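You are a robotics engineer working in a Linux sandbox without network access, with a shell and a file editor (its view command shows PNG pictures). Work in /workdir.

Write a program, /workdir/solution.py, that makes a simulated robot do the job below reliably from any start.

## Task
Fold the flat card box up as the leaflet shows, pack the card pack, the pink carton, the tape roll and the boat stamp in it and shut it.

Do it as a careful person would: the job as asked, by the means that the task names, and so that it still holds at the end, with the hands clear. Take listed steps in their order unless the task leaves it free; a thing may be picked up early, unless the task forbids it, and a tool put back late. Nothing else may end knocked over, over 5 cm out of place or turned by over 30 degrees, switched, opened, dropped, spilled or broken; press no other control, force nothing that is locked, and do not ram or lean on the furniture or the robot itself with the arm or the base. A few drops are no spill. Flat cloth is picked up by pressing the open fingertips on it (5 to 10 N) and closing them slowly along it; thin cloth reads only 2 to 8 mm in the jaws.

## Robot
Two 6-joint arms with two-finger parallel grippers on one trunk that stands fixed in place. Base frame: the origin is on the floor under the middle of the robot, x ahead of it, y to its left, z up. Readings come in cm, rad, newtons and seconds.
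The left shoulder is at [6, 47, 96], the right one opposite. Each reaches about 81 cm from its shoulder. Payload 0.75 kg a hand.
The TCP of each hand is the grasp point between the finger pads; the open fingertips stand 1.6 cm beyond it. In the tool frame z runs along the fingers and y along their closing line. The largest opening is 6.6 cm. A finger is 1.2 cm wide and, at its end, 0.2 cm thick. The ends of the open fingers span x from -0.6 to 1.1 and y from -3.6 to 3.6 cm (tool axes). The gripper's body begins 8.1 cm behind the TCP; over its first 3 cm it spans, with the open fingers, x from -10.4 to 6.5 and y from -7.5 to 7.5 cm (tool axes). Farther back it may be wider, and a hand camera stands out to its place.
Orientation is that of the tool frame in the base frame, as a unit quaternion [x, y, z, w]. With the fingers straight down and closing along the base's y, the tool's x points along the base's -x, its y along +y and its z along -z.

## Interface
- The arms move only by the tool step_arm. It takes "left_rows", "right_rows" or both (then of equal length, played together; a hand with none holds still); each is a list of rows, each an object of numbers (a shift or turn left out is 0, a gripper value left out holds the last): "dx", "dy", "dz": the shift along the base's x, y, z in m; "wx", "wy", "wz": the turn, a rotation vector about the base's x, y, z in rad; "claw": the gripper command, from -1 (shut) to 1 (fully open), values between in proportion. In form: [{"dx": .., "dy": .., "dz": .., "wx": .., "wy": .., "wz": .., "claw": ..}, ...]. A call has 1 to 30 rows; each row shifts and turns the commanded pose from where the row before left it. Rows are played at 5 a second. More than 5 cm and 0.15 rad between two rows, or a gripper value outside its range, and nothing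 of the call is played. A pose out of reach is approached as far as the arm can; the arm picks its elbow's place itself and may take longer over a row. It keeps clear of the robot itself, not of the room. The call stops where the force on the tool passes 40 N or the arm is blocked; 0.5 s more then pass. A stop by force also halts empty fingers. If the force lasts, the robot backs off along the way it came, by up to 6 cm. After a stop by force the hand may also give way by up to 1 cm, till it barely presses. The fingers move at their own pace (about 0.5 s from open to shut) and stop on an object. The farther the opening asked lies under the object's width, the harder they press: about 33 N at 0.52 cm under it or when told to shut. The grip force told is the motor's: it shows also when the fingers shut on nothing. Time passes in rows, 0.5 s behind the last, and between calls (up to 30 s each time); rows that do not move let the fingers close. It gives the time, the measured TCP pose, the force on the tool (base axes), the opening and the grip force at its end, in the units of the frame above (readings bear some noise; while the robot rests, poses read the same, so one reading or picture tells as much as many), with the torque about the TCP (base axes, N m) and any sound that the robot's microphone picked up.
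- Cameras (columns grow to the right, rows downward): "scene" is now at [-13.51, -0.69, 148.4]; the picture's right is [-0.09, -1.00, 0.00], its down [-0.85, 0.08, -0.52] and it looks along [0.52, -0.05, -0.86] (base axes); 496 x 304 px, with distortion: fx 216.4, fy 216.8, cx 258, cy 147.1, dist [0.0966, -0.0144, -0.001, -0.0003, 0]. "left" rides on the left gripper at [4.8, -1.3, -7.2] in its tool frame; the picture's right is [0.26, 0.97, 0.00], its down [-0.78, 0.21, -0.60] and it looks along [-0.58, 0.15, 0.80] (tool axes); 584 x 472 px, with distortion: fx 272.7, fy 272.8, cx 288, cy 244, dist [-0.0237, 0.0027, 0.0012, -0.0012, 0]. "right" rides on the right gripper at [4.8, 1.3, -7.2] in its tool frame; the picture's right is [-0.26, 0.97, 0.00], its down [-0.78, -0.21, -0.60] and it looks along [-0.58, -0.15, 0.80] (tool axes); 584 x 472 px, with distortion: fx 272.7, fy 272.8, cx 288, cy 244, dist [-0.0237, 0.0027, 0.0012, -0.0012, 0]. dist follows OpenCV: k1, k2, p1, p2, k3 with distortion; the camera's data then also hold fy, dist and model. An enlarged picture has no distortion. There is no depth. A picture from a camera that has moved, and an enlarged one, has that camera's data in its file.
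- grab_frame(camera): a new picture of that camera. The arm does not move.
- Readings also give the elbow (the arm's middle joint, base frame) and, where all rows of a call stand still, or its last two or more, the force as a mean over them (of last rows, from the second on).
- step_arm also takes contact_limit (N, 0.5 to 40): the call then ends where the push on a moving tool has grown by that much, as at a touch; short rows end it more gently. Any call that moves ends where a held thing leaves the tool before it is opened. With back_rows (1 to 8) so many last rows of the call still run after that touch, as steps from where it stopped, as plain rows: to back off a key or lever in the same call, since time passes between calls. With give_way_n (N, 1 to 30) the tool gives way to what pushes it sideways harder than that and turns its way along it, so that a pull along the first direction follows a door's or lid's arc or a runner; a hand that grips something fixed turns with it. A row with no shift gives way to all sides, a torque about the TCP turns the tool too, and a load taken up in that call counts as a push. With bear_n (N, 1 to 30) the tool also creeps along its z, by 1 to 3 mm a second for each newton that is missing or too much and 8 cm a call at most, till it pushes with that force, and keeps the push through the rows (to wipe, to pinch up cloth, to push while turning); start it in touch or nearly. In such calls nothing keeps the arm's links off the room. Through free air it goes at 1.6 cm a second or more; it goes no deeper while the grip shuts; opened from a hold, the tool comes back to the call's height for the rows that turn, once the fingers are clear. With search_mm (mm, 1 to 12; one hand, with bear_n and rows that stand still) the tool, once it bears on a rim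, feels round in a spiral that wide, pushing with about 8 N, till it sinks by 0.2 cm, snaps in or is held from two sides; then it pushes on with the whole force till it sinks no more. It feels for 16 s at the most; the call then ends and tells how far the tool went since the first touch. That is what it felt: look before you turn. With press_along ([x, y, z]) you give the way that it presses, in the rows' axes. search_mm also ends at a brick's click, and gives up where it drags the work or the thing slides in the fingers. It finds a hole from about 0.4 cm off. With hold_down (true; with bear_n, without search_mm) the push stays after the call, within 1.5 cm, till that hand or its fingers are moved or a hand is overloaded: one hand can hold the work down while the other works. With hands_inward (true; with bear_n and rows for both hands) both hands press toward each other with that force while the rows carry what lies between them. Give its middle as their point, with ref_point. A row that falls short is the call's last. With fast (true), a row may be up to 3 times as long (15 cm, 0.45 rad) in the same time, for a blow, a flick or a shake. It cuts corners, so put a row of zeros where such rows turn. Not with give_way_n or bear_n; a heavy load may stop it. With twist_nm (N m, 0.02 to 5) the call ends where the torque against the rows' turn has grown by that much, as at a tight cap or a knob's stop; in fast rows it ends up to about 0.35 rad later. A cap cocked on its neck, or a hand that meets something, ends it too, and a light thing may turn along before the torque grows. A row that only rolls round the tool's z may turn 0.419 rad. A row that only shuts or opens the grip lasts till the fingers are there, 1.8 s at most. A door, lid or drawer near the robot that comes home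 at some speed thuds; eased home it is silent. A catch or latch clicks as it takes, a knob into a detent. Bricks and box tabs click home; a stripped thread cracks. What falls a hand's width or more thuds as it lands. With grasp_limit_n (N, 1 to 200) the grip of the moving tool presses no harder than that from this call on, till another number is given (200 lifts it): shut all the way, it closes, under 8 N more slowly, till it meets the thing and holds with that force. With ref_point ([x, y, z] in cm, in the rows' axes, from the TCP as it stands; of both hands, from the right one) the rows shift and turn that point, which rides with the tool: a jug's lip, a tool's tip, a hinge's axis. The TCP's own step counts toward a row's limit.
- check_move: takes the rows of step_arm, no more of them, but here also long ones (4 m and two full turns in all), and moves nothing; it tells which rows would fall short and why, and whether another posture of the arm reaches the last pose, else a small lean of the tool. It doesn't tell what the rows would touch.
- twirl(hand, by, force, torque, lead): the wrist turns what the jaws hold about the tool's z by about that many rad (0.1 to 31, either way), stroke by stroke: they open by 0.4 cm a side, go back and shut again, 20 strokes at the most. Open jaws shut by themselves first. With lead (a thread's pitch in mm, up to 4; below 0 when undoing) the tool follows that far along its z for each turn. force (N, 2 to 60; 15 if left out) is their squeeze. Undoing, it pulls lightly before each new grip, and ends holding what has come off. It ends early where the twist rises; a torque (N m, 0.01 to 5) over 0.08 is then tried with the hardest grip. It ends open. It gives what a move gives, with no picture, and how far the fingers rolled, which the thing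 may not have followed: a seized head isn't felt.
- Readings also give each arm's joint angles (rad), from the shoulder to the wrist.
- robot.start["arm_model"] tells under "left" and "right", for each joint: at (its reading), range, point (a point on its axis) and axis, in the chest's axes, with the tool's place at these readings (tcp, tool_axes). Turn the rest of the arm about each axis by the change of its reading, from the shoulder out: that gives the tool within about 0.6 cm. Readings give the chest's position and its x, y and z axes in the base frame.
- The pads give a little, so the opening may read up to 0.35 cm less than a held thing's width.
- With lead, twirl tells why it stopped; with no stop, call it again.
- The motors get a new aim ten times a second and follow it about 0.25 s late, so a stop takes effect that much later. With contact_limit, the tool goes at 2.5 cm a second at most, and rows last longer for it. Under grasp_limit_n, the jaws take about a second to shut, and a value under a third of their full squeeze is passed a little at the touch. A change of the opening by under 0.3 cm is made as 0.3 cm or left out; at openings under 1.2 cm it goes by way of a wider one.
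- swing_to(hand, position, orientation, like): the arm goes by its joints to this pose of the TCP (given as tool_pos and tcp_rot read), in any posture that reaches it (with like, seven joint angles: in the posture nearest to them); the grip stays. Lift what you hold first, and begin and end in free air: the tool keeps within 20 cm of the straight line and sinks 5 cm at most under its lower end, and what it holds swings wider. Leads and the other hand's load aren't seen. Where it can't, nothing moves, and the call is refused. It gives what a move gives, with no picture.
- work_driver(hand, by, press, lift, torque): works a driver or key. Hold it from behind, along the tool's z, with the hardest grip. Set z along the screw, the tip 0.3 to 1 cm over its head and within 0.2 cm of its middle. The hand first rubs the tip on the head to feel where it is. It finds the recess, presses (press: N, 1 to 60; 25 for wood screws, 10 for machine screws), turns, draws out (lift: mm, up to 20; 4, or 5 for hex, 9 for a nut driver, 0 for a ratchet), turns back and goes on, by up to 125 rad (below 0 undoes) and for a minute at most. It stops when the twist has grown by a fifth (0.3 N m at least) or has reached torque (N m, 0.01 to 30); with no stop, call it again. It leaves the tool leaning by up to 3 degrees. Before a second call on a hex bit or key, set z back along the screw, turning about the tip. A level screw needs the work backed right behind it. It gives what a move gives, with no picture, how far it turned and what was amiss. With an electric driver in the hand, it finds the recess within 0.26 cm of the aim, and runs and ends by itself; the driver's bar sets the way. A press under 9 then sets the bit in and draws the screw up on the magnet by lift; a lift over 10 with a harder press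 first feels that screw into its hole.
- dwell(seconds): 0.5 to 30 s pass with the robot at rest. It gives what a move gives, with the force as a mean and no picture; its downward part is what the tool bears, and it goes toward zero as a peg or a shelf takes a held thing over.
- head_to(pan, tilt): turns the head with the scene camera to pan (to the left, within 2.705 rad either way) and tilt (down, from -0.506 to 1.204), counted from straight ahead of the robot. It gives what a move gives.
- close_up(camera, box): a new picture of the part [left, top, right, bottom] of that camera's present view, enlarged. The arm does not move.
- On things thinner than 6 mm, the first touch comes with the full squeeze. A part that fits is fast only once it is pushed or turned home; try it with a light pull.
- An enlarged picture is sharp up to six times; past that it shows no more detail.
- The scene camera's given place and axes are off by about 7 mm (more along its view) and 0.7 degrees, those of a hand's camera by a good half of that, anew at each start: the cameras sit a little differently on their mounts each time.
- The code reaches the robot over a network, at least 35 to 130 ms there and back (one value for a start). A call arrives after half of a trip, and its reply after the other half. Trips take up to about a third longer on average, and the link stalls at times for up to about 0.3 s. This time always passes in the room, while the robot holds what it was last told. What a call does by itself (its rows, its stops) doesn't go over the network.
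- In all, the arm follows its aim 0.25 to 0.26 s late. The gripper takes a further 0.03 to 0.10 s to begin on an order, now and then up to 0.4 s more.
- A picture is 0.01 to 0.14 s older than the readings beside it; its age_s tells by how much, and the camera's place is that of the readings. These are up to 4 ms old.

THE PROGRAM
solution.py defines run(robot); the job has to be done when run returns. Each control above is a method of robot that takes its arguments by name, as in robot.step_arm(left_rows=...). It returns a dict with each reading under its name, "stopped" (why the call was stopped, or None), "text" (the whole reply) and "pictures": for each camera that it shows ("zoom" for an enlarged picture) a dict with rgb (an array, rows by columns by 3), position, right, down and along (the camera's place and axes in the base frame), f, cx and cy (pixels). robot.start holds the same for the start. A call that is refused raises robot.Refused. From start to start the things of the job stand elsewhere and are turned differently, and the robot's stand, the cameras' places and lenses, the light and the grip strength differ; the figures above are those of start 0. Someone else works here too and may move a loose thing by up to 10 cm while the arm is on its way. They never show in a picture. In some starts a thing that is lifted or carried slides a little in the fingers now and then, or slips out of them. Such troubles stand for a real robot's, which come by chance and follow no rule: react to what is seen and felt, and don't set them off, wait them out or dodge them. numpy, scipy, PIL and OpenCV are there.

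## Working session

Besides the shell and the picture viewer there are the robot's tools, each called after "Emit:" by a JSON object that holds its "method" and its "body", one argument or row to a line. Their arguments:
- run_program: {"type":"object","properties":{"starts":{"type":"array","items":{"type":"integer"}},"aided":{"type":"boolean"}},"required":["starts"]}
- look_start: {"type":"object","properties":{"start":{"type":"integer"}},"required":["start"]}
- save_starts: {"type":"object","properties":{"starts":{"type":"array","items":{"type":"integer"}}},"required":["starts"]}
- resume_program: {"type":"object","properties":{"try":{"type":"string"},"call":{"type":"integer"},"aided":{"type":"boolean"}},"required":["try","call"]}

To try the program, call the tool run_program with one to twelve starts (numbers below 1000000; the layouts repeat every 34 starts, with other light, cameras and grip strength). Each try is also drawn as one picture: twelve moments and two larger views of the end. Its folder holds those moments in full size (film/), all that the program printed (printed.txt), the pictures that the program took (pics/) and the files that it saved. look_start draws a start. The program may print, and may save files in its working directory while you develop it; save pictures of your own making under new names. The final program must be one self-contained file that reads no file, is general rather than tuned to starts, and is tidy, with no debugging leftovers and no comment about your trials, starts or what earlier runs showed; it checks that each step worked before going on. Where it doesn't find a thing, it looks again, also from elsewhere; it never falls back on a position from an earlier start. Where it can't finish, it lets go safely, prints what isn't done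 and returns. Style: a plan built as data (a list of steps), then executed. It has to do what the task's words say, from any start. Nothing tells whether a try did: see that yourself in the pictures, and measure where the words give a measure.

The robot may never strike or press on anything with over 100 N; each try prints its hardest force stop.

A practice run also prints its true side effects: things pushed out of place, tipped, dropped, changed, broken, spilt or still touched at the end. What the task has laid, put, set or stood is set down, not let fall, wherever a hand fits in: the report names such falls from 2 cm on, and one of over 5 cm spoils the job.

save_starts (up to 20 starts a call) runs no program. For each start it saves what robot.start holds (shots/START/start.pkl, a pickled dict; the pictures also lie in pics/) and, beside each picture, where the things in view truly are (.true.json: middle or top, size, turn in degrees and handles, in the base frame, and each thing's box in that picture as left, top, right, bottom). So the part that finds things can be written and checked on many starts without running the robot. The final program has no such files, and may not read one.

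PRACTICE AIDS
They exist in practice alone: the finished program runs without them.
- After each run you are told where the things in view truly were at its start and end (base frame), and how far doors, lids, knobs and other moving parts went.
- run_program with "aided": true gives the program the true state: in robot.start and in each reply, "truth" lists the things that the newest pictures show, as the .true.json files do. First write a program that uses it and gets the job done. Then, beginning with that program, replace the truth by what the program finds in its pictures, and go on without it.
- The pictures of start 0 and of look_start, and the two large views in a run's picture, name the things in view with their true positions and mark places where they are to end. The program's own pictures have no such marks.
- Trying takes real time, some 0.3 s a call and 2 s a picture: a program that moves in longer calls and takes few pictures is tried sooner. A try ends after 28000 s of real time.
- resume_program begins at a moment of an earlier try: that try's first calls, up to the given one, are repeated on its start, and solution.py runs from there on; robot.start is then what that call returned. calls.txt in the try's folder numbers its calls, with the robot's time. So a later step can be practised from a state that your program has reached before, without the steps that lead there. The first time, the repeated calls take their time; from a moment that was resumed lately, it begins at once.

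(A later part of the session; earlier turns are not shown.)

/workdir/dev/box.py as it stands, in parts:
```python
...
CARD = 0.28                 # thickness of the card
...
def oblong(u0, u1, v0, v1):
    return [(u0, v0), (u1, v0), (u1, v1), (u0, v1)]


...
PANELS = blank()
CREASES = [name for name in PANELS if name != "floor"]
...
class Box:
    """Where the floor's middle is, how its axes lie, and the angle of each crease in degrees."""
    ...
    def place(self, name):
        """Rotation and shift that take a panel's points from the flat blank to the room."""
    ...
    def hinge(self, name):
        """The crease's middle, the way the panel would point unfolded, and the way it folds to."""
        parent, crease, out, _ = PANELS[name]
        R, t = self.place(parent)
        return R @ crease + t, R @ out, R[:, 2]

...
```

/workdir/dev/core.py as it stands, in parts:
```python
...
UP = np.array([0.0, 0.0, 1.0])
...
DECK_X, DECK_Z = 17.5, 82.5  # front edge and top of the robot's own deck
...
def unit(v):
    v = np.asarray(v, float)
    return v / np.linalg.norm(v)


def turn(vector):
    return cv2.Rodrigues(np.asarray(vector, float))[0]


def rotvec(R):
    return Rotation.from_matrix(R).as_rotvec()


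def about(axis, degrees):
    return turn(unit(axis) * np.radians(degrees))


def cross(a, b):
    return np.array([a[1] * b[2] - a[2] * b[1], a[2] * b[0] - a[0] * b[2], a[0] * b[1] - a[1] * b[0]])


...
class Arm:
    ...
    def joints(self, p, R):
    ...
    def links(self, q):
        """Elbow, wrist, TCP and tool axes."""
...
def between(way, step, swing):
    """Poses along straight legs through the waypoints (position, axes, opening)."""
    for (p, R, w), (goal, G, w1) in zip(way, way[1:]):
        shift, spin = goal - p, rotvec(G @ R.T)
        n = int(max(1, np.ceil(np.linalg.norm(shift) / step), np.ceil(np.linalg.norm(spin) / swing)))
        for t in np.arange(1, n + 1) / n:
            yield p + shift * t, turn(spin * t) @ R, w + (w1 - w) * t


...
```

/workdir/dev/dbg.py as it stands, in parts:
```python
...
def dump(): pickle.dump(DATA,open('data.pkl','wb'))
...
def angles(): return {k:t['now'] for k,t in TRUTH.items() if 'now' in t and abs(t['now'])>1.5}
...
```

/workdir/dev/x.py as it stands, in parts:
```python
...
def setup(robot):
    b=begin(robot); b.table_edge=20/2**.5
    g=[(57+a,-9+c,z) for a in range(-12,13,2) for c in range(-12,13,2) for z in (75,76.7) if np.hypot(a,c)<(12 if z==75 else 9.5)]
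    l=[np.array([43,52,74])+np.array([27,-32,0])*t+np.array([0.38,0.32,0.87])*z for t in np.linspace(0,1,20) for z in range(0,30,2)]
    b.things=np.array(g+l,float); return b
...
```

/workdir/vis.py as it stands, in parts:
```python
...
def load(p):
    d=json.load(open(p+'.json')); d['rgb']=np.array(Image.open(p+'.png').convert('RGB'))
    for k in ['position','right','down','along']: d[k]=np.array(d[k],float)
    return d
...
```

View /workdir/tmp/a.png

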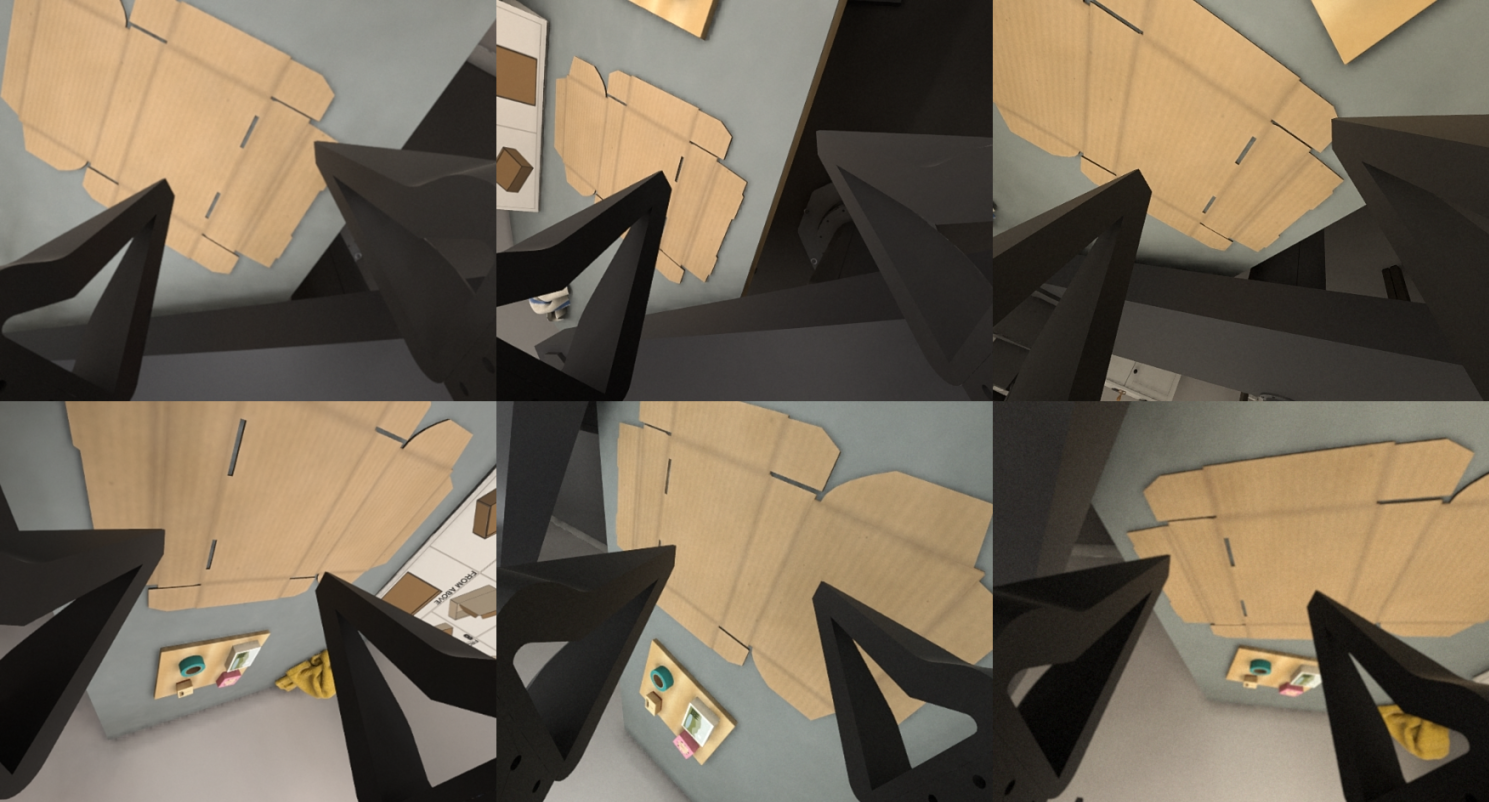

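```bash
cd /workdir; cat > dev/sight.py <<'EOF'


# ---------------------------------------------------------------- pictures, and fitting the box to them

class View:
    """A picture without distortion, with the camera's place and its axes right, down and along."""

    def __init__(self, picture):
        self.f, self.centre = picture["f"], np.array([picture["cx"], picture["cy"]])
        self.position = np.array(picture["position"], float)
        self.axes = Rotation.from_matrix(np.stack([picture[key] for key in ("right", "down", "along")], 1)).as_matrix()
        rgb = np.asarray(picture["rgb"], np.float32)
        if "dist" in picture:
            K = np.array([[self.f, 0, self.centre[0]], [0, picture["fy"], self.centre[1]], [0, 0, 1]])
            plain = np.array([[self.f, 0, self.centre[0]], [0, self.f, self.centre[1]], [0, 0, 1]])
            rgb = cv2.undistort(rgb, K, np.array(picture["dist"], float), None, plain)
        self.rgb = cv2.GaussianBlur(rgb, (0, 0), 0.7)
        self.clear = np.zeros(rgb.shape[:2], np.uint8)
        self.clear[3:-3, 3:-3] = 1
        red, _, blue = self.rgb.transpose(2, 0, 1)
        light = np.percentile(self.rgb.sum(2), 90)
        self.warm = (red - blue) / (self.rgb.sum(2) + 0.3 * light) / 0.14
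        self.shade = np.log(red + 0.03 * light)

    def project(self, points, pose=None):
        position, axes = pose or (self.position, self.axes)
        q = (points - position) @ axes
        return self.f * q[..., :2] / np.maximum(q[..., 2:], 0.5) + self.centre

    def hide(self, points, margin):
        """Leave out the part of the picture that a convex body covers."""
        hull = cv2.convexHull(np.clip(self.project(points), -3000, 3000).astype(np.int32))
        cv2.fillConvexPoly(self.clear, hull, 0)
        cv2.polylines(self.clear, [hull], True, 0, 2 * margin)


def pick(image, pixels):
    return cv2.remap(image, pixels.astype(np.float32), None, cv2.INTER_LINEAR)


def rims():
    """Points along the edges of each panel: place, outward direction, edge number, and the crease it lies on."""
    found, number = {}, 0
    for name, (_, _, _, outline) in PANELS.items():
        loops = [outline]
        if name == "floor":
            loops += [np.c_[oblong(u, u + 3.75, -6.25, -5.75), np.zeros(4)][::-1] for u in (-6.55, 2.8)]
        sense = np.sign(cv2.contourArea(outline[:, :2].astype(np.float32), True))
        rows = []
        for a, b in (pair for loop in loops for pair in zip(loop, np.roll(loop, -1, 0))):
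            length, number = np.linalg.norm(b - a), number + 1
            out = sense * cross(b - a, UP) / length
            for t in np.arange(0.35, length - 0.3, 0.45):
                point = a + (b - a) * t / length
                beyond = tuple(map(float, (point + 0.02 * out)[:2]))
                joined = [other for other, panel in PANELS.items() if (panel[0] == name or other == PANELS[name][0])
                          and cv2.pointPolygonTest(panel[3][:, :2].astype(np.float32), beyond, False) > 0]
                crease = -1 if not joined else CREASES.index(name if joined[0] == PANELS[name][0] else joined[0])
                rows.append(np.r_[point, out, number, crease])
        found[name] = np.array(rows)
    return found


RIMS = rims()
FACES = {}
for _name, _panel in PANELS.items():
    FACES[_name] = cv2.fillPoly(np.zeros((900, 600), np.uint8), [np.int32(np.round(_panel[3][:, :2] * 20 + (300, 340)))], 1)


def crossings(places, origin, points):
    """For each panel, how far along the ray from the origin to each point it is met (1 is at the point)."""
    met = []
    for name, (R, t) in places.items():
        o, d = (origin - t) @ R, (points - origin) @ R
        s = -o[2] / np.where(np.abs(d[:, 2]) < 1e-9, 1e-9, d[:, 2])
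        cell = np.clip((o[:2] + s[:, None] * d[:, :2]) * 20 + (300.5, 340.5), 0, (599, 899)).astype(int)
        met.append(np.where((FACES[name][cell[:, 1], cell[:, 0]] > 0) & (s > 0), s, np.inf))
    return np.array(met)


class Edges:
    """The edges of the box that a view shows, and where the picture has them."""

    def __init__(self, view, box):
        self.view, self.local = view, {}
        places = {name: box.place(name) for name in PANELS}
        bent = np.r_[[abs(box.angles[name]) > 30 for name in CREASES], True]
        rows, owners = [], []
        for k, (name, (R, t)) in enumerate(places.items()):
            rim = RIMS[name][bent[RIMS[name][:, 7].astype(int)]].copy()
            rim[:, 2] = np.sign((view.position - t) @ R[:, 2]) * CARD / 2
            rows.append(np.c_[rim, rim[:, :3] @ R.T + t, rim[:, 3:6] @ R.T, np.tile(R[:, 2], (len(rim), 1))])
            owners += [k] * len(rim)
        rows, owners = np.vstack(rows), np.array(owners)
        points, out, normal = rows[:, 8:11], rows[:, 11:14], rows[:, 14:17]
        rays = points - view.position
        distance = np.linalg.norm(rays, axis=1)
        pixels = view.project(points)
        tangent = view.project(points + 0.05 * np.cross(normal, out)) - pixels
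        across = tangent[:, ::-1] * (1, -1) / (np.linalg.norm(tangent, axis=1, keepdims=True) + 1e-9)
        across *= np.sign(((view.project(points + 0.05 * out) - pixels) * across).sum(1))[:, None]
        met = crossings(places, view.position, points)
        met[owners, np.arange(len(owners))] = np.inf
        over_deck = points[:, 0] - rays[:, 0] * (points[:, 2] - DECK_Z) / np.minimum(rays[:, 2], -1e-6)
        seen = ((met.min(0) > 1 - 0.25 / distance) & (rays @ view.axes[:, 2] > 2) & (over_deck > DECK_X + 1.0)
                & (np.abs((rays * normal).sum(1)) > 0.12 * distance) & (pick(view.clear, pixels[None])[0] > 0))
        beside = points + (across @ view.axes[:, :2].T) * 0.22
        self.free = np.isinf(crossings(places, view.position, beside).min(0))[seen]
        self.owners, self.local, self.number = owners[seen], rows[seen, :3], rows[seen, 6]
        self.pixels, self.across, self.scale = pixels[seen], across[seen], view.f / distance[seen]

    def points(self, box):
        places = [box.place(name) for name in PANELS]
        R, t = np.array([p[0] for p in places])[self.owners], np.array([p[1] for p in places])[self.owners]
        return np.einsum("nij,nj->ni", R, self.local) + t

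    def strengths(self, reach):
        """How much each pixel on a line across each edge looks like that edge."""
        offsets = np.arange(-reach - 2, reach + 3)
        lines = self.pixels[:, None] + offsets[None, :, None] * self.across[:, None]
        warm, shade, clear = (pick(image, lines) for image in (self.view.warm, self.view.shade, self.view.clear))

        def step(a):
            return (a[:, :-4] + 2 * a[:, 1:-3] - 2 * a[:, 3:-1] - a[:, 4:]) / 3

        carded = np.clip(2 * warm[:, :-4], 0, 1) * clear[:, :-4] * clear[:, 4:]
        return carded * np.tanh(2 * np.where(self.free[:, None], np.maximum(0, step(warm) + 0.2 * step(shade)),
                                             1.5 * np.abs(step(shade))))

    def match(self, reach):
        """Find each edge within `reach` pixels of where it is expected."""
        raw = self.strengths(reach)
        pooled = raw.copy()
        for shift in (-1, 1):
            pooled += 0.5 * np.roll(raw, shift, 0) * (np.roll(self.number, shift) == self.number)[:, None]
        offsets = np.arange(-reach, reach + 1)
        best = np.clip((pooled * np.exp(-0.5 * (offsets / reach) ** 2)).argmax(1), 1, 2 * reach - 1)
        a, b, c = (pooled[np.arange(len(best)), best + i] for i in (-1, 0, 1))
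        self.found = offsets[best] + np.clip(0.5 * (a - c) / np.minimum(a - 2 * b + c, -1e-6), -1, 1)
        self.weight = np.clip(b - 0.15, 0, 1)
        return self

    def misses(self, box, pose=None):
        return ((self.view.project(self.points(box), pose) - self.pixels) * self.across).sum(1) - self.found


def solve(misses, x, prior, weight, noise, rounds=3):
    """Robust least squares. `prior` is the information matrix that holds x to zero."""
    for _ in range(rounds):
        e = misses(x)
        J = np.array([(misses(x + d) - e) / 1e-4 for d in np.eye(len(x)) * 1e-4]).T
        for _ in range(2):
            w = weight / noise ** 2 / (1 + (e / noise) ** 2) ** 1.5
            information = J.T @ (J * w[:, None]) + prior
            step = -np.linalg.solve(information, J.T @ (w * e) + prior @ x)
            x, e = x + step, e + J @ step
    return x, information
EOF
cat > tmp/v.py <<'EOF'
import sys,pickle,os,time
os.chdir('/workdir/tmp')
exec(''.join(open('/workdir/dev/%s.py'%n).read() for n in 'core box plan fold sight dbg x'.split()))
class Fake: start=pickle.load(open('/workdir/shots/1/start.pkl','rb'))
b=setup(Fake); L,H=b.left,b.right
def log(*a): pass
def data(r): return pickle.load(open('/workdir/runs/%s/data.pkl'%r,'rb'))
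def flat(T):
    X=Box(Z,np.eye(3)); A=[];B=[]
    for n in CREASES:
        if n in T: A.append(X.hinge(n)[0][:2]); B.append(T[n]['pivot'][:2])
    A,B=np.array(A),np.array(B); a,c=A-A.mean(0),B-B.mean(0); yaw=np.arctan2((a[:,0]*c[:,1]-a[:,1]*c[:,0]).sum(),(a*c).sum()); R=about(UP,np.degrees(yaw))
    return Box(np.r_[B.mean(0)-R[:2,:2]@A.mean(0),74.14],R)
def draw(v,X,k=1):
    im=np.ascontiguousarray(v.rgb[...,::-1].astype(np.uint8)); im[v.clear==0,0]=90; im=cv2.resize(im,None,fx=k,fy=k,interpolation=cv2.INTER_CUBIC); E=Edges(v,X)
    for p,f in zip(E.pixels,E.free): cv2.circle(im,tuple(int(x) for x in (p+.5)*k),1 if k>1.4 else 1,(0,0,255) if f else (255,0,0),-1)
    return im
def mont(T,n,k=1,out='a'):
    T=[cv2.resize(t,T[0].shape[1::-1]) for t in T]
    while len(T)%n: T.append(T[0]*0)
    cv2.imwrite('/workdir/tmp/%s.png'%out,cv2.resize(np.vstack([np.hstack(T[i:i+n]) for i in range(0,len(T),n)]),None,fx=k,fy=k,interpolation=cv2.INTER_AREA))
def handview(cam,pose,w=6.6):
    v=View(cam); p,R=pose
    for s in (1,-1): v.hide(p+np.array([(x,s*(w/2+y),z) for x,y,z in ((-.5,0,1.7),(1,0,1.7),(-.5,.3,1.7),(1,.3,1.7),(-1.6,0,-6),(1.9,0,-6),(-1.6,3.6,-4),(1.9,3.6,-4))])@R.T,10)
    return v
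def fitcam(v,X,reaches=(50,35,22,12,6,4,3)):
    p0,R0=v.position.copy(),v.axes.copy(); x=np.zeros(6)
    pose=lambda x:(p0+x[:3],turn(x[3:])@R0)
    for r in reaches:
        E=Edges(v,X).match(r); x,I=solve(lambda x:E.misses(X,pose(x)),x,np.diag(1/np.r_[[1.5]*3,[.06]*3]**2),E.weight*.1*(1 if r<10 else 2),max(1,r/2.5),2); v.position,v.axes=pose(x)
    e=E.misses(X); return x,I,(E.weight*(abs(e)<1.5)).sum()/len(e),np.sqrt(np.average(np.minimum(e*e,4),weights=E.weight)),E
EOF
cat > tmp/c1.py <<'EOF'
exec(open('/workdir/tmp/v.py').read())
for r in sys.argv[1:]:
    D=data(r); X=flat(D[-1]['truth']); out=[]; T=[]; t0=time.time()
    for i,d in enumerate(d for d in D if d['tag']=='hand'):
        v=handview(d['cam'],d['pose']); p0,R0=v.position.copy(),v.axes.copy(); x,I,q,rms,E=fitcam(v,X)
        out.append(dict({k:d[k] for k in d if k not in('cam','truth')},x=x,I=I,q=q,cam=(p0,R0),E=(E.points(X),E.pixels+E.across*E.found[:,None],E.across,E.weight,E.local,E.owners)))
        if i%12==3: T.append(draw(v,X)); print(i,x[:3],np.degrees(x[3:]),round(q,2),round(rms,2),np.sqrt(np.diag(np.linalg.inv(I)))*[1,1,1,57,57,57])
    print(r,X.middle,X.yaw,np.round(sorted(o['q'] for o in out)[:8],2),time.time()-t0); pickle.dump(out,open('cal_%s.pkl'%r,'wb'))
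mont(T,3,.85)
EOF
python3 tmp/c1.py 033_start1 033_start2 033_start42
```

```text
3 [-1.19  1.15  0.82] [ 2.32 -3.47  4.35] 0.89 0.66 [0.43 0.3  0.19 0.61 0.8  0.21]
15 [-0.87  0.74  0.34] [-1.24 -5.59  1.85] 0.79 0.53 [0.17 0.11 0.28 0.34 0.49 0.32]
27 [-1.35  0.35  0.26] [-2.1  -5.41  1.99] 0.84 0.55 [0.18 0.11 0.24 0.42 0.21 0.43]
39 [0.56 0.5  0.12] [-1.57  1.99  4.23] 0.85 0.59 [0.14 0.15 0.23 0.27 0.42 0.25]
51 [-0.24  0.82 -0.49] [-1.51  1.97  3.65] 0.98 0.55 [0.42 0.34 0.17 0.69 0.83 0.35]
63 [0.68 0.43 0.05] [-1.58  2.03  3.7 ] 0.91 0.47 [0.18 0.3  0.27 0.79 0.49 0.44]
033_start1 [37.43 11.74 74.14] -44.258785915921365 [0.18 0.52 0.77 0.79 0.8  0.8  0.8  0.81] 5.495614528656006
3 [-0.48  0.06  0.07] [-0.83 -0.33  1.31] 0.92 0.43 [0.17 0.13 0.28 0.36 0.28 0.22]
15 [0.02 0.19 0.54] [ 1.47 -0.7   2.15] 0.87 0.52 [0.19 0.14 0.16 0.33 0.26 0.21]
27 [ 0.26 -0.26  0.28] [-0.05 -1.2   1.31] 0.93 0.54 [0.15 0.21 0.12 0.51 0.31 0.19]
39 [-0.47  0.01 -0.24] [ 2.52 -3.11 -3.53] 0.84 0.55 [0.16 0.11 0.25 0.45 0.24 0.23]
51 [-1.05 -1.19 -0.1 ] [ 0.81 -1.95 -5.86] 0.92 0.49 [0.09 0.19 0.16 0.29 0.31 0.25]
63 [-1.07 -1.3   0.48] [ 0.26 -3.85 -4.88] 0.94 0.36 [0.2  0.19 0.18 0.45 0.49 0.22]
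033_start2 [36.92 12.25 74.14] -52.61085130965946 [0.73 0.76 0.78 0.79 0.81 0.82 0.83 0.84] 5.418536901473999
3 [-1.1   0.4  -0.95] [1.5  1.29 2.39] 0.86 0.53 [0.22 0.2  0.34 0.45 0.59 0.28]
15 [ 1.27 -0.29 -1.46] [1.2  0.52 1.16] 0.92 0.51 [0.33 0.17 0.18 0.36 0.73 0.21]
27 [-0.2   1.27 -0.68] [0.97 0.49 0.82] 0.87 0.5 [0.09 0.06 0.17 0.33 0.24 0.21]
39 [-0.07  0.63 -0.13] [-0.35  0.77  0.27] 0.77 0.61 [0.25 0.11 0.27 0.37 0.52 0.35]
51 [ 0.42 -0.17  0.07] [0.24 0.8  0.4 ] 0.83 0.6 [0.19 0.14 0.14 0.34 0.46 0.23]
63 [ 0.14 -0.29  0.08] [0.27 0.89 0.07] 0.88 0.57 [0.26 0.22 0.17 0.46 0.53 0.26]
033_start42 [36.76 10.45 74.14] -37.87979829881676 [0.68 0.76 0.77 0.78 0.78 0.79 0.79 0.79] 5.501929044723511
```

View /workdir/tmp/a.png

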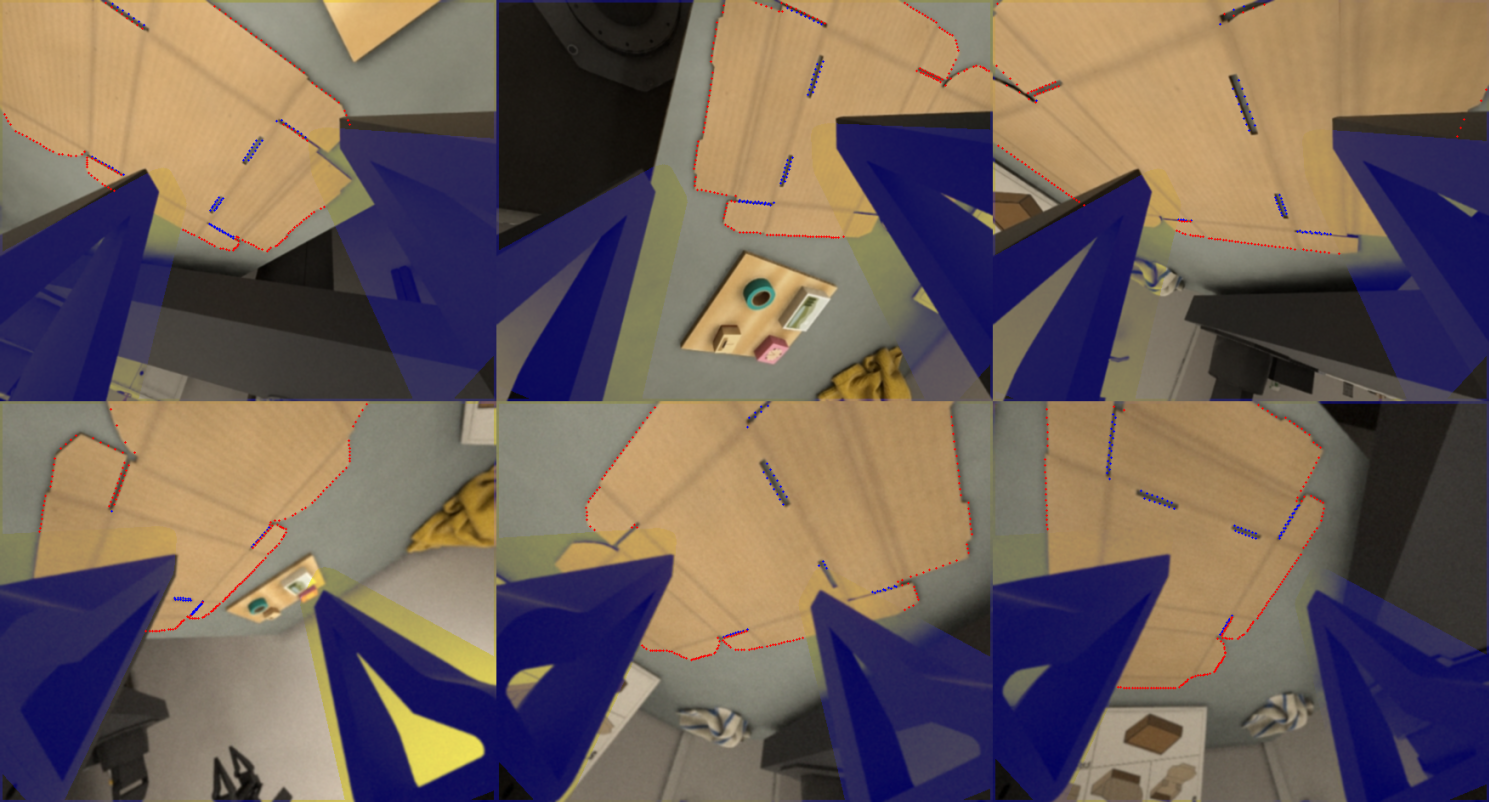

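```bash
cd /workdir; cat > tmp/c2.py <<'EOF'
exec(open('/workdir/tmp/v.py').read())
from scipy.optimize import least_squares
def grav(arm,q):
    # levers of a mass at the hand, and of the forearm
    def h(q):
        e,w,p,R=arm.links(q); return np.array([(p+R@[0,0,-11])[2],(e[2]+w[2])/2])
    J=np.array([(h(q+d)-h(q))/1e-4 for d in np.eye(6)*1e-4]); return (J[:,0]+0.7*J[:,1])/50
def fit(O,arm,terms,show=False):
    Q=[arm.joints(*o['pose']) for o in O]; G=[grav(arm,q) for q in Q]
    sig=dict(off=[3]*6,cam=[.4]*3+[.5]*3,grav=[3]*6,play=[1]*6,sign=[1]*6,base=[.5]*3+[1]*2,lin=[2]*6,sin=[2]*12,len=[.5]*3)
    idx={};n=0
    for t in terms: idx[t]=slice(n,n+len(sig[t])); n+=len(sig[t])
    S=np.concatenate([sig[t] for t in terms]); g=lambda x,t:x[idx[t]] if t in idx else np.zeros(len(sig[t]))
    def errs(x):
        out=[]
        for o,q,gr in zip(O,Q,G):
            d=g(x,'off')+g(x,'grav')*gr+g(x,'play')*o['play']+g(x,'sign')*np.tanh(gr*30)+g(x,'lin')*(q-np.mean(Q,0))+g(x,'sin')[:6]*np.sin(q)+g(x,'sin')[6:]*np.cos(q)
            qq=q+np.radians(d); e,w,p,R=arm.links(qq); l=g(x,'len'); p=p+unit(e-arm.shoulder)*l[0]+unit(w-e)*l[1]+R[:,2]*l[2]
            B=turn(np.radians(np.r_[g(x,'base')[3:],0])); p=arm.shoulder+B@(p-arm.shoulder)+g(x,'base')[:3]; R=B@R
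            p0,R0=o['pose']; c,C=o['cam']; m=g(x,'cam')
            cp=p+R@(R0.T@(c-p0)+m[:3]); CR=R@turn(np.radians(m[3:]))@R0.T@C
            out.append(np.r_[cp-c-o['x'][:3],rotvec(CR@C.T@turn(-o['x'][3:]))])
        return np.array(out)
    Wt=[np.linalg.cholesky(np.linalg.inv(np.linalg.inv(o['I'])+np.diag(np.r_[[.05]*3,[.002]*3]**2))).T for o in O]
    r=least_squares(lambda x:np.r_[np.einsum('nij,nj->ni',Wt,errs(x)).ravel(),x/S],np.zeros(n),loss='soft_l1')
    e=errs(r.x); tip=np.array([ee[:3]+np.cross(ee[3:],o['pose'][0]+o['pose'][1][:,2]*1.6-o['cam'][0]) for ee,o in zip(e,O)])
    print('  ',terms,'cost %.0f'%r.cost,'tip rms',tip.std(0),'rot',np.degrees(e[:,3:].std(0)))
    if show:
        for t in terms: print('      ',t,g(r.x,t))
for r in ['033_start1','033_start2','033_start42']:
    A=pickle.load(open('cal_%s.pkl'%r,'rb'))
    for h in (H,L):
        O=[o for o in A if o['side']==h.side and o['q']>.7]; print(r,h.side,len(O))
        for terms in eval(sys.argv[1]): fit(O,h.arm,terms.split(),terms.endswith(' '))
EOF
python3 tmp/c2.py "['cam','off cam ','off cam grav ','off cam grav play sign']"
```

```text
033_start1 right 34
   ['cam'] cost 1928 tip rms [0.64 0.65 0.62] rot [2.65 1.43 1.74]
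   ['off', 'cam'] cost 124 tip rms [0.22 0.25 0.11] rot [0.3  0.5  0.25]
       off [ 2.58  0.5   0.84 -4.02 -3.98  0.4 ]
       cam [ 0.03  0.37 -0.41 -0.09 -0.05 -0.01]
   ['off', 'cam', 'grav'] cost 95 tip rms [0.21 0.27 0.12] rot [0.38 0.36 0.22]
       off [ 2.52  1.72  0.69 -3.78 -4.14  0.31]
       cam [ 0.03  0.34 -0.05 -0.16 -0.   -0.  ]
       grav [-0.   -0.27 -1.18 -6.52  0.35  0.  ]
   ['off', 'cam', 'grav', 'play', 'sign'] cost 88 tip rms [0.22 0.25 0.12] rot [0.38 0.36 0.24]
033_start1 left 36
   ['cam'] cost 930 tip rms [0.29 0.46 0.33] rot [1.61 1.33 0.83]
   ['off', 'cam'] cost 36 tip rms [0.15 0.2  0.14] rot [0.42 0.25 0.23]
       off [ 1.3   0.24  0.33 -2.91  0.18 -0.91]
       cam [-0.5   0.28  0.12  0.36  0.12 -0.06]
   ['off', 'cam', 'grav'] cost 33 tip rms [0.14 0.19 0.14] rot [0.42 0.24 0.23]
       off [ 1.3   0.13  0.41 -2.92  0.16 -0.92]
       cam [-0.5   0.27  0.06  0.35  0.1  -0.06]
       grav [-0.    0.    0.16  1.31  0.72  0.  ]
   ['off', 'cam', 'grav', 'play', 'sign'] cost 33 tip rms [0.15 0.19 0.14] rot [0.42 0.24 0.23]
033_start2 right 36
   ['cam'] cost 192 tip rms [0.14 0.12 0.13] rot [0.37 0.35 0.27]
   ['off', 'cam'] cost 34 tip rms [0.09 0.11 0.07] rot [0.23 0.19 0.1 ]
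       off [-0.18  0.12  0.07  0.91 -0.02 -2.54]
       cam [-0.31  0.06 -0.31  0.43  0.06 -0.04]
   ['off', 'cam', 'grav'] cost 31 tip rms [0.09 0.11 0.07] rot [0.23 0.19 0.1 ]
       off [-0.2   0.41 -0.07  0.96 -0.06 -2.58]
       cam [-0.32  0.06 -0.24  0.43  0.09 -0.04]
       grav [ 0.   -0.09 -0.37 -1.05  0.72  0.  ]
   ['off', 'cam', 'grav', 'play', 'sign'] cost 29 tip rms [0.09 0.1  0.07] rot [0.24 0.19 0.1 ]
033_start2 left 36
   ['cam'] cost 1611 tip rms [0.39 0.58 0.39] rot [2.31 1.62 0.99]
   ['off', 'cam'] cost 81 tip rms [0.14 0.13 0.08] rot [0.32 0.37 0.19]
       off [-1.62 -0.61 -0.3   3.57 -1.82  1.21]
       cam [ 0.27 -0.42 -0.54 -0.1  -0.17  0.09]
   ['off', 'cam', 'grav'] cost 80 tip rms [0.14 0.13 0.08] rot [0.31 0.37 0.18]
       off [-1.61 -0.57 -0.26  3.56 -1.84  1.2 ]
       cam [ 0.26 -0.41 -0.58 -0.09 -0.15  0.09]
       grav [-0.   -0.07  0.07  0.91  0.28  0.  ]
   ['off', 'cam', 'grav', 'play', 'sign'] cost 76 tip rms [0.14 0.13 0.09] rot [0.31 0.38 0.2 ]
033_start42 right 35
   ['cam'] cost 729 tip rms [0.39 0.3  0.36] rot [0.97 0.93 0.9 ]
   ['off', 'cam'] cost 50 tip rms [0.16 0.17 0.09] rot [0.25 0.27 0.11]
       off [-1.1   0.24  0.2   2.89  0.47 -3.7 ]
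       cam [-1.21 -0.22  1.52  0.15 -0.3  -0.05]
   ['off', 'cam', 'grav'] cost 48 tip rms [0.16 0.17 0.09] rot [0.24 0.27 0.1 ]
       off [-1.09  0.31 -0.08  2.87  0.41 -3.69]
       cam [-1.21 -0.22  1.51  0.14 -0.29 -0.04]
       grav [-0.   -0.03 -0.47  0.69  0.89  0.  ]
   ['off', 'cam', 'grav', 'play', 'sign'] cost 48 tip rms [0.16 0.17 0.09] rot [0.24 0.27 0.09]
033_start42 left 36
   ['cam'] cost 313 tip rms [0.13 0.2  0.12] rot [0.57 0.27 0.28]
   ['off', 'cam'] cost 20 tip rms [0.07 0.06 0.05] rot [0.12 0.2  0.12]
       off [ 0.47 -0.13 -0.14 -0.54  0.84  0.27]
       cam [ 0.49 -0.31 -0.18 -0.2   0.14  0.04]
   ['off', 'cam', 'grav'] cost 17 tip rms [0.07 0.06 0.05] rot [0.13 0.19 0.11]
       off [ 0.46 -0.28 -0.09 -0.54  0.86  0.26]
       cam [ 0.48 -0.31 -0.2  -0.22  0.15  0.04]
       grav [ 0.    0.08  0.15  0.94 -0.41  0.  ]
   ['off', 'cam', 'grav', 'play', 'sign'] cost 16 tip rms [0.07 0.06 0.05] rot [0.13 0.19 0.1 ]
```

```bash
cd /workdir; sed -i 's/for r in \[.033_start1.,.033_start2.,.033_start42.\]:/for r in sys.argv[2:]:/; s/cam=\[.4\]\*3/cam=[.7]*3/' tmp/c2.py; python3 tmp/c2.py "['off cam base ','off cam len ','off cam lin ','off cam sin ']" 033_start1 > tmp/o1 &  python3 tmp/c2.py "['off cam base ','off cam len ','off cam lin','off cam sin']" 033_start2; wait; cat tmp/o1
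```

```text
033_start2 right 36
   ['off', 'cam', 'base'] cost 19 tip rms [0.09 0.1  0.06] rot [0.21 0.18 0.08]
       off [-0.28 -0.25 -0.33  0.99 -0.04 -2.57]
       cam [-0.35  0.   -0.22  0.29  0.11 -0.05]
       base [-0.26 -0.16  0.03  0.02 -0.25]
   ['off', 'cam', 'len'] cost 25 tip rms [0.11 0.09 0.07] rot [0.2  0.19 0.1 ]
       off [-0.21  0.01 -0.18  0.96 -0.09 -2.56]
       cam [-0.36  0.03 -0.19  0.37  0.13 -0.04]
       len [-0.15 -0.11 -0.09]
   ['off', 'cam', 'lin'] cost 29 tip rms [0.09 0.11 0.07] rot [0.23 0.19 0.1 ]
   ['off', 'cam', 'sin'] cost 28 tip rms [0.09 0.11 0.07] rot [0.23 0.19 0.1 ]
033_start2 left 36
   ['off', 'cam', 'base'] cost 18 tip rms [0.07 0.1  0.08] rot [0.23 0.2  0.18]
       off [-0.88 -0.68 -0.12  3.5  -2.    1.86]
       cam [ 0.17 -0.3  -0.48  0.07 -0.    0.05]
       base [-0.61 -0.49 -0.    0.1  -0.48]
   ['off', 'cam', 'len'] cost 80 tip rms [0.14 0.13 0.09] rot [0.33 0.37 0.19]
       off [-1.62 -0.62 -0.33  3.57 -1.81  1.22]
       cam [ 0.26 -0.42 -0.37 -0.1  -0.17  0.07]
       len [-0.02 -0.01 -0.18]
   ['off', 'cam', 'lin'] cost 77 tip rms [0.14 0.14 0.08] rot [0.32 0.37 0.19]
   ['off', 'cam', 'sin'] cost 73 tip rms [0.14 0.13 0.08] rot [0.3  0.38 0.21]
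033_start1 right 34
   ['off', 'cam', 'base'] cost 29 tip rms [0.18 0.11 0.1 ] rot [0.22 0.38 0.21]
       off [ 1.43  0.41 -0.35 -3.98 -3.79 -0.62]
       cam [ 0.03  0.19 -0.27 -0.24 -0.01 -0.03]
       base [-1.37  0.1   0.14 -0.48  0.52]
   ['off', 'cam', 'len'] cost 90 tip rms [0.26 0.17 0.1 ] rot [0.26 0.47 0.25]
       off [ 2.56 -0.08 -0.05 -3.96 -4.    0.37]
       cam [ 0.04  0.3  -0.33 -0.2  -0.01  0.03]
       len [-0.33 -0.24 -0.16]
   ['off', 'cam', 'lin'] cost 85 tip rms [0.23 0.21 0.12] rot [0.37 0.4  0.24]
       off [ 2.51  1.13  1.5  -3.95 -4.16  0.28]
       cam [ 0.    0.32 -0.16 -0.17  0.05  0.01]
       lin [ 0.13 -0.31 -0.58 -0.6  -0.14  0.1 ]
   ['off', 'cam', 'sin'] cost 81 tip rms [0.22 0.22 0.11] rot [0.38 0.38 0.26]
       off [ 4.23  1.03  1.36 -4.09 -3.74  0.33]
       cam [ 0.    0.3  -0.13 -0.19  0.04  0.01]
       sin [-1.41 -0.11 -0.08 -0.69 -0.48  0.17 -1.06  0.33  0.65  0.33 -0.14  0.07]
033_start1 left 36
   ['off', 'cam', 'base'] cost 26 tip rms [0.14 0.2  0.13] rot [0.4  0.21 0.23]
       off [ 1.   -0.28  0.37 -2.93  0.05 -1.22]
       cam [-0.5   0.26  0.07  0.35  0.13 -0.04]
       base [ 0.21  0.18  0.07 -0.31 -0.26]
   ['off', 'cam', 'len'] cost 35 tip rms [0.15 0.2  0.13] rot [0.42 0.25 0.23]
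       off [ 1.3   0.25  0.39 -2.9   0.17 -0.93]
       cam [-0.5   0.28  0.1   0.36  0.12 -0.05]
       len [0.06 0.   0.05]
   ['off', 'cam', 'lin'] cost 32 tip rms [0.15 0.19 0.13] rot [0.41 0.25 0.24]
       off [ 1.3   0.04  0.26 -2.9   0.13 -0.94]
       cam [-0.48  0.28  0.    0.36  0.09 -0.05]
       lin [-0.17 -0.02  0.03  0.14  0.12  0.02]
   ['off', 'cam', 'sin'] cost 31 tip rms [0.14 0.19 0.14] rot [0.42 0.24 0.23]
       off [ 0.86  0.52  0.55 -2.97  0.07 -0.94]
       cam [-0.49  0.29 -0.02  0.37  0.09 -0.05]
       sin [-0.47 -0.46 -0.31  0.16  0.06 -0.    0.16 -0.22  0.02  0.06 -0.04 -0.02]
```

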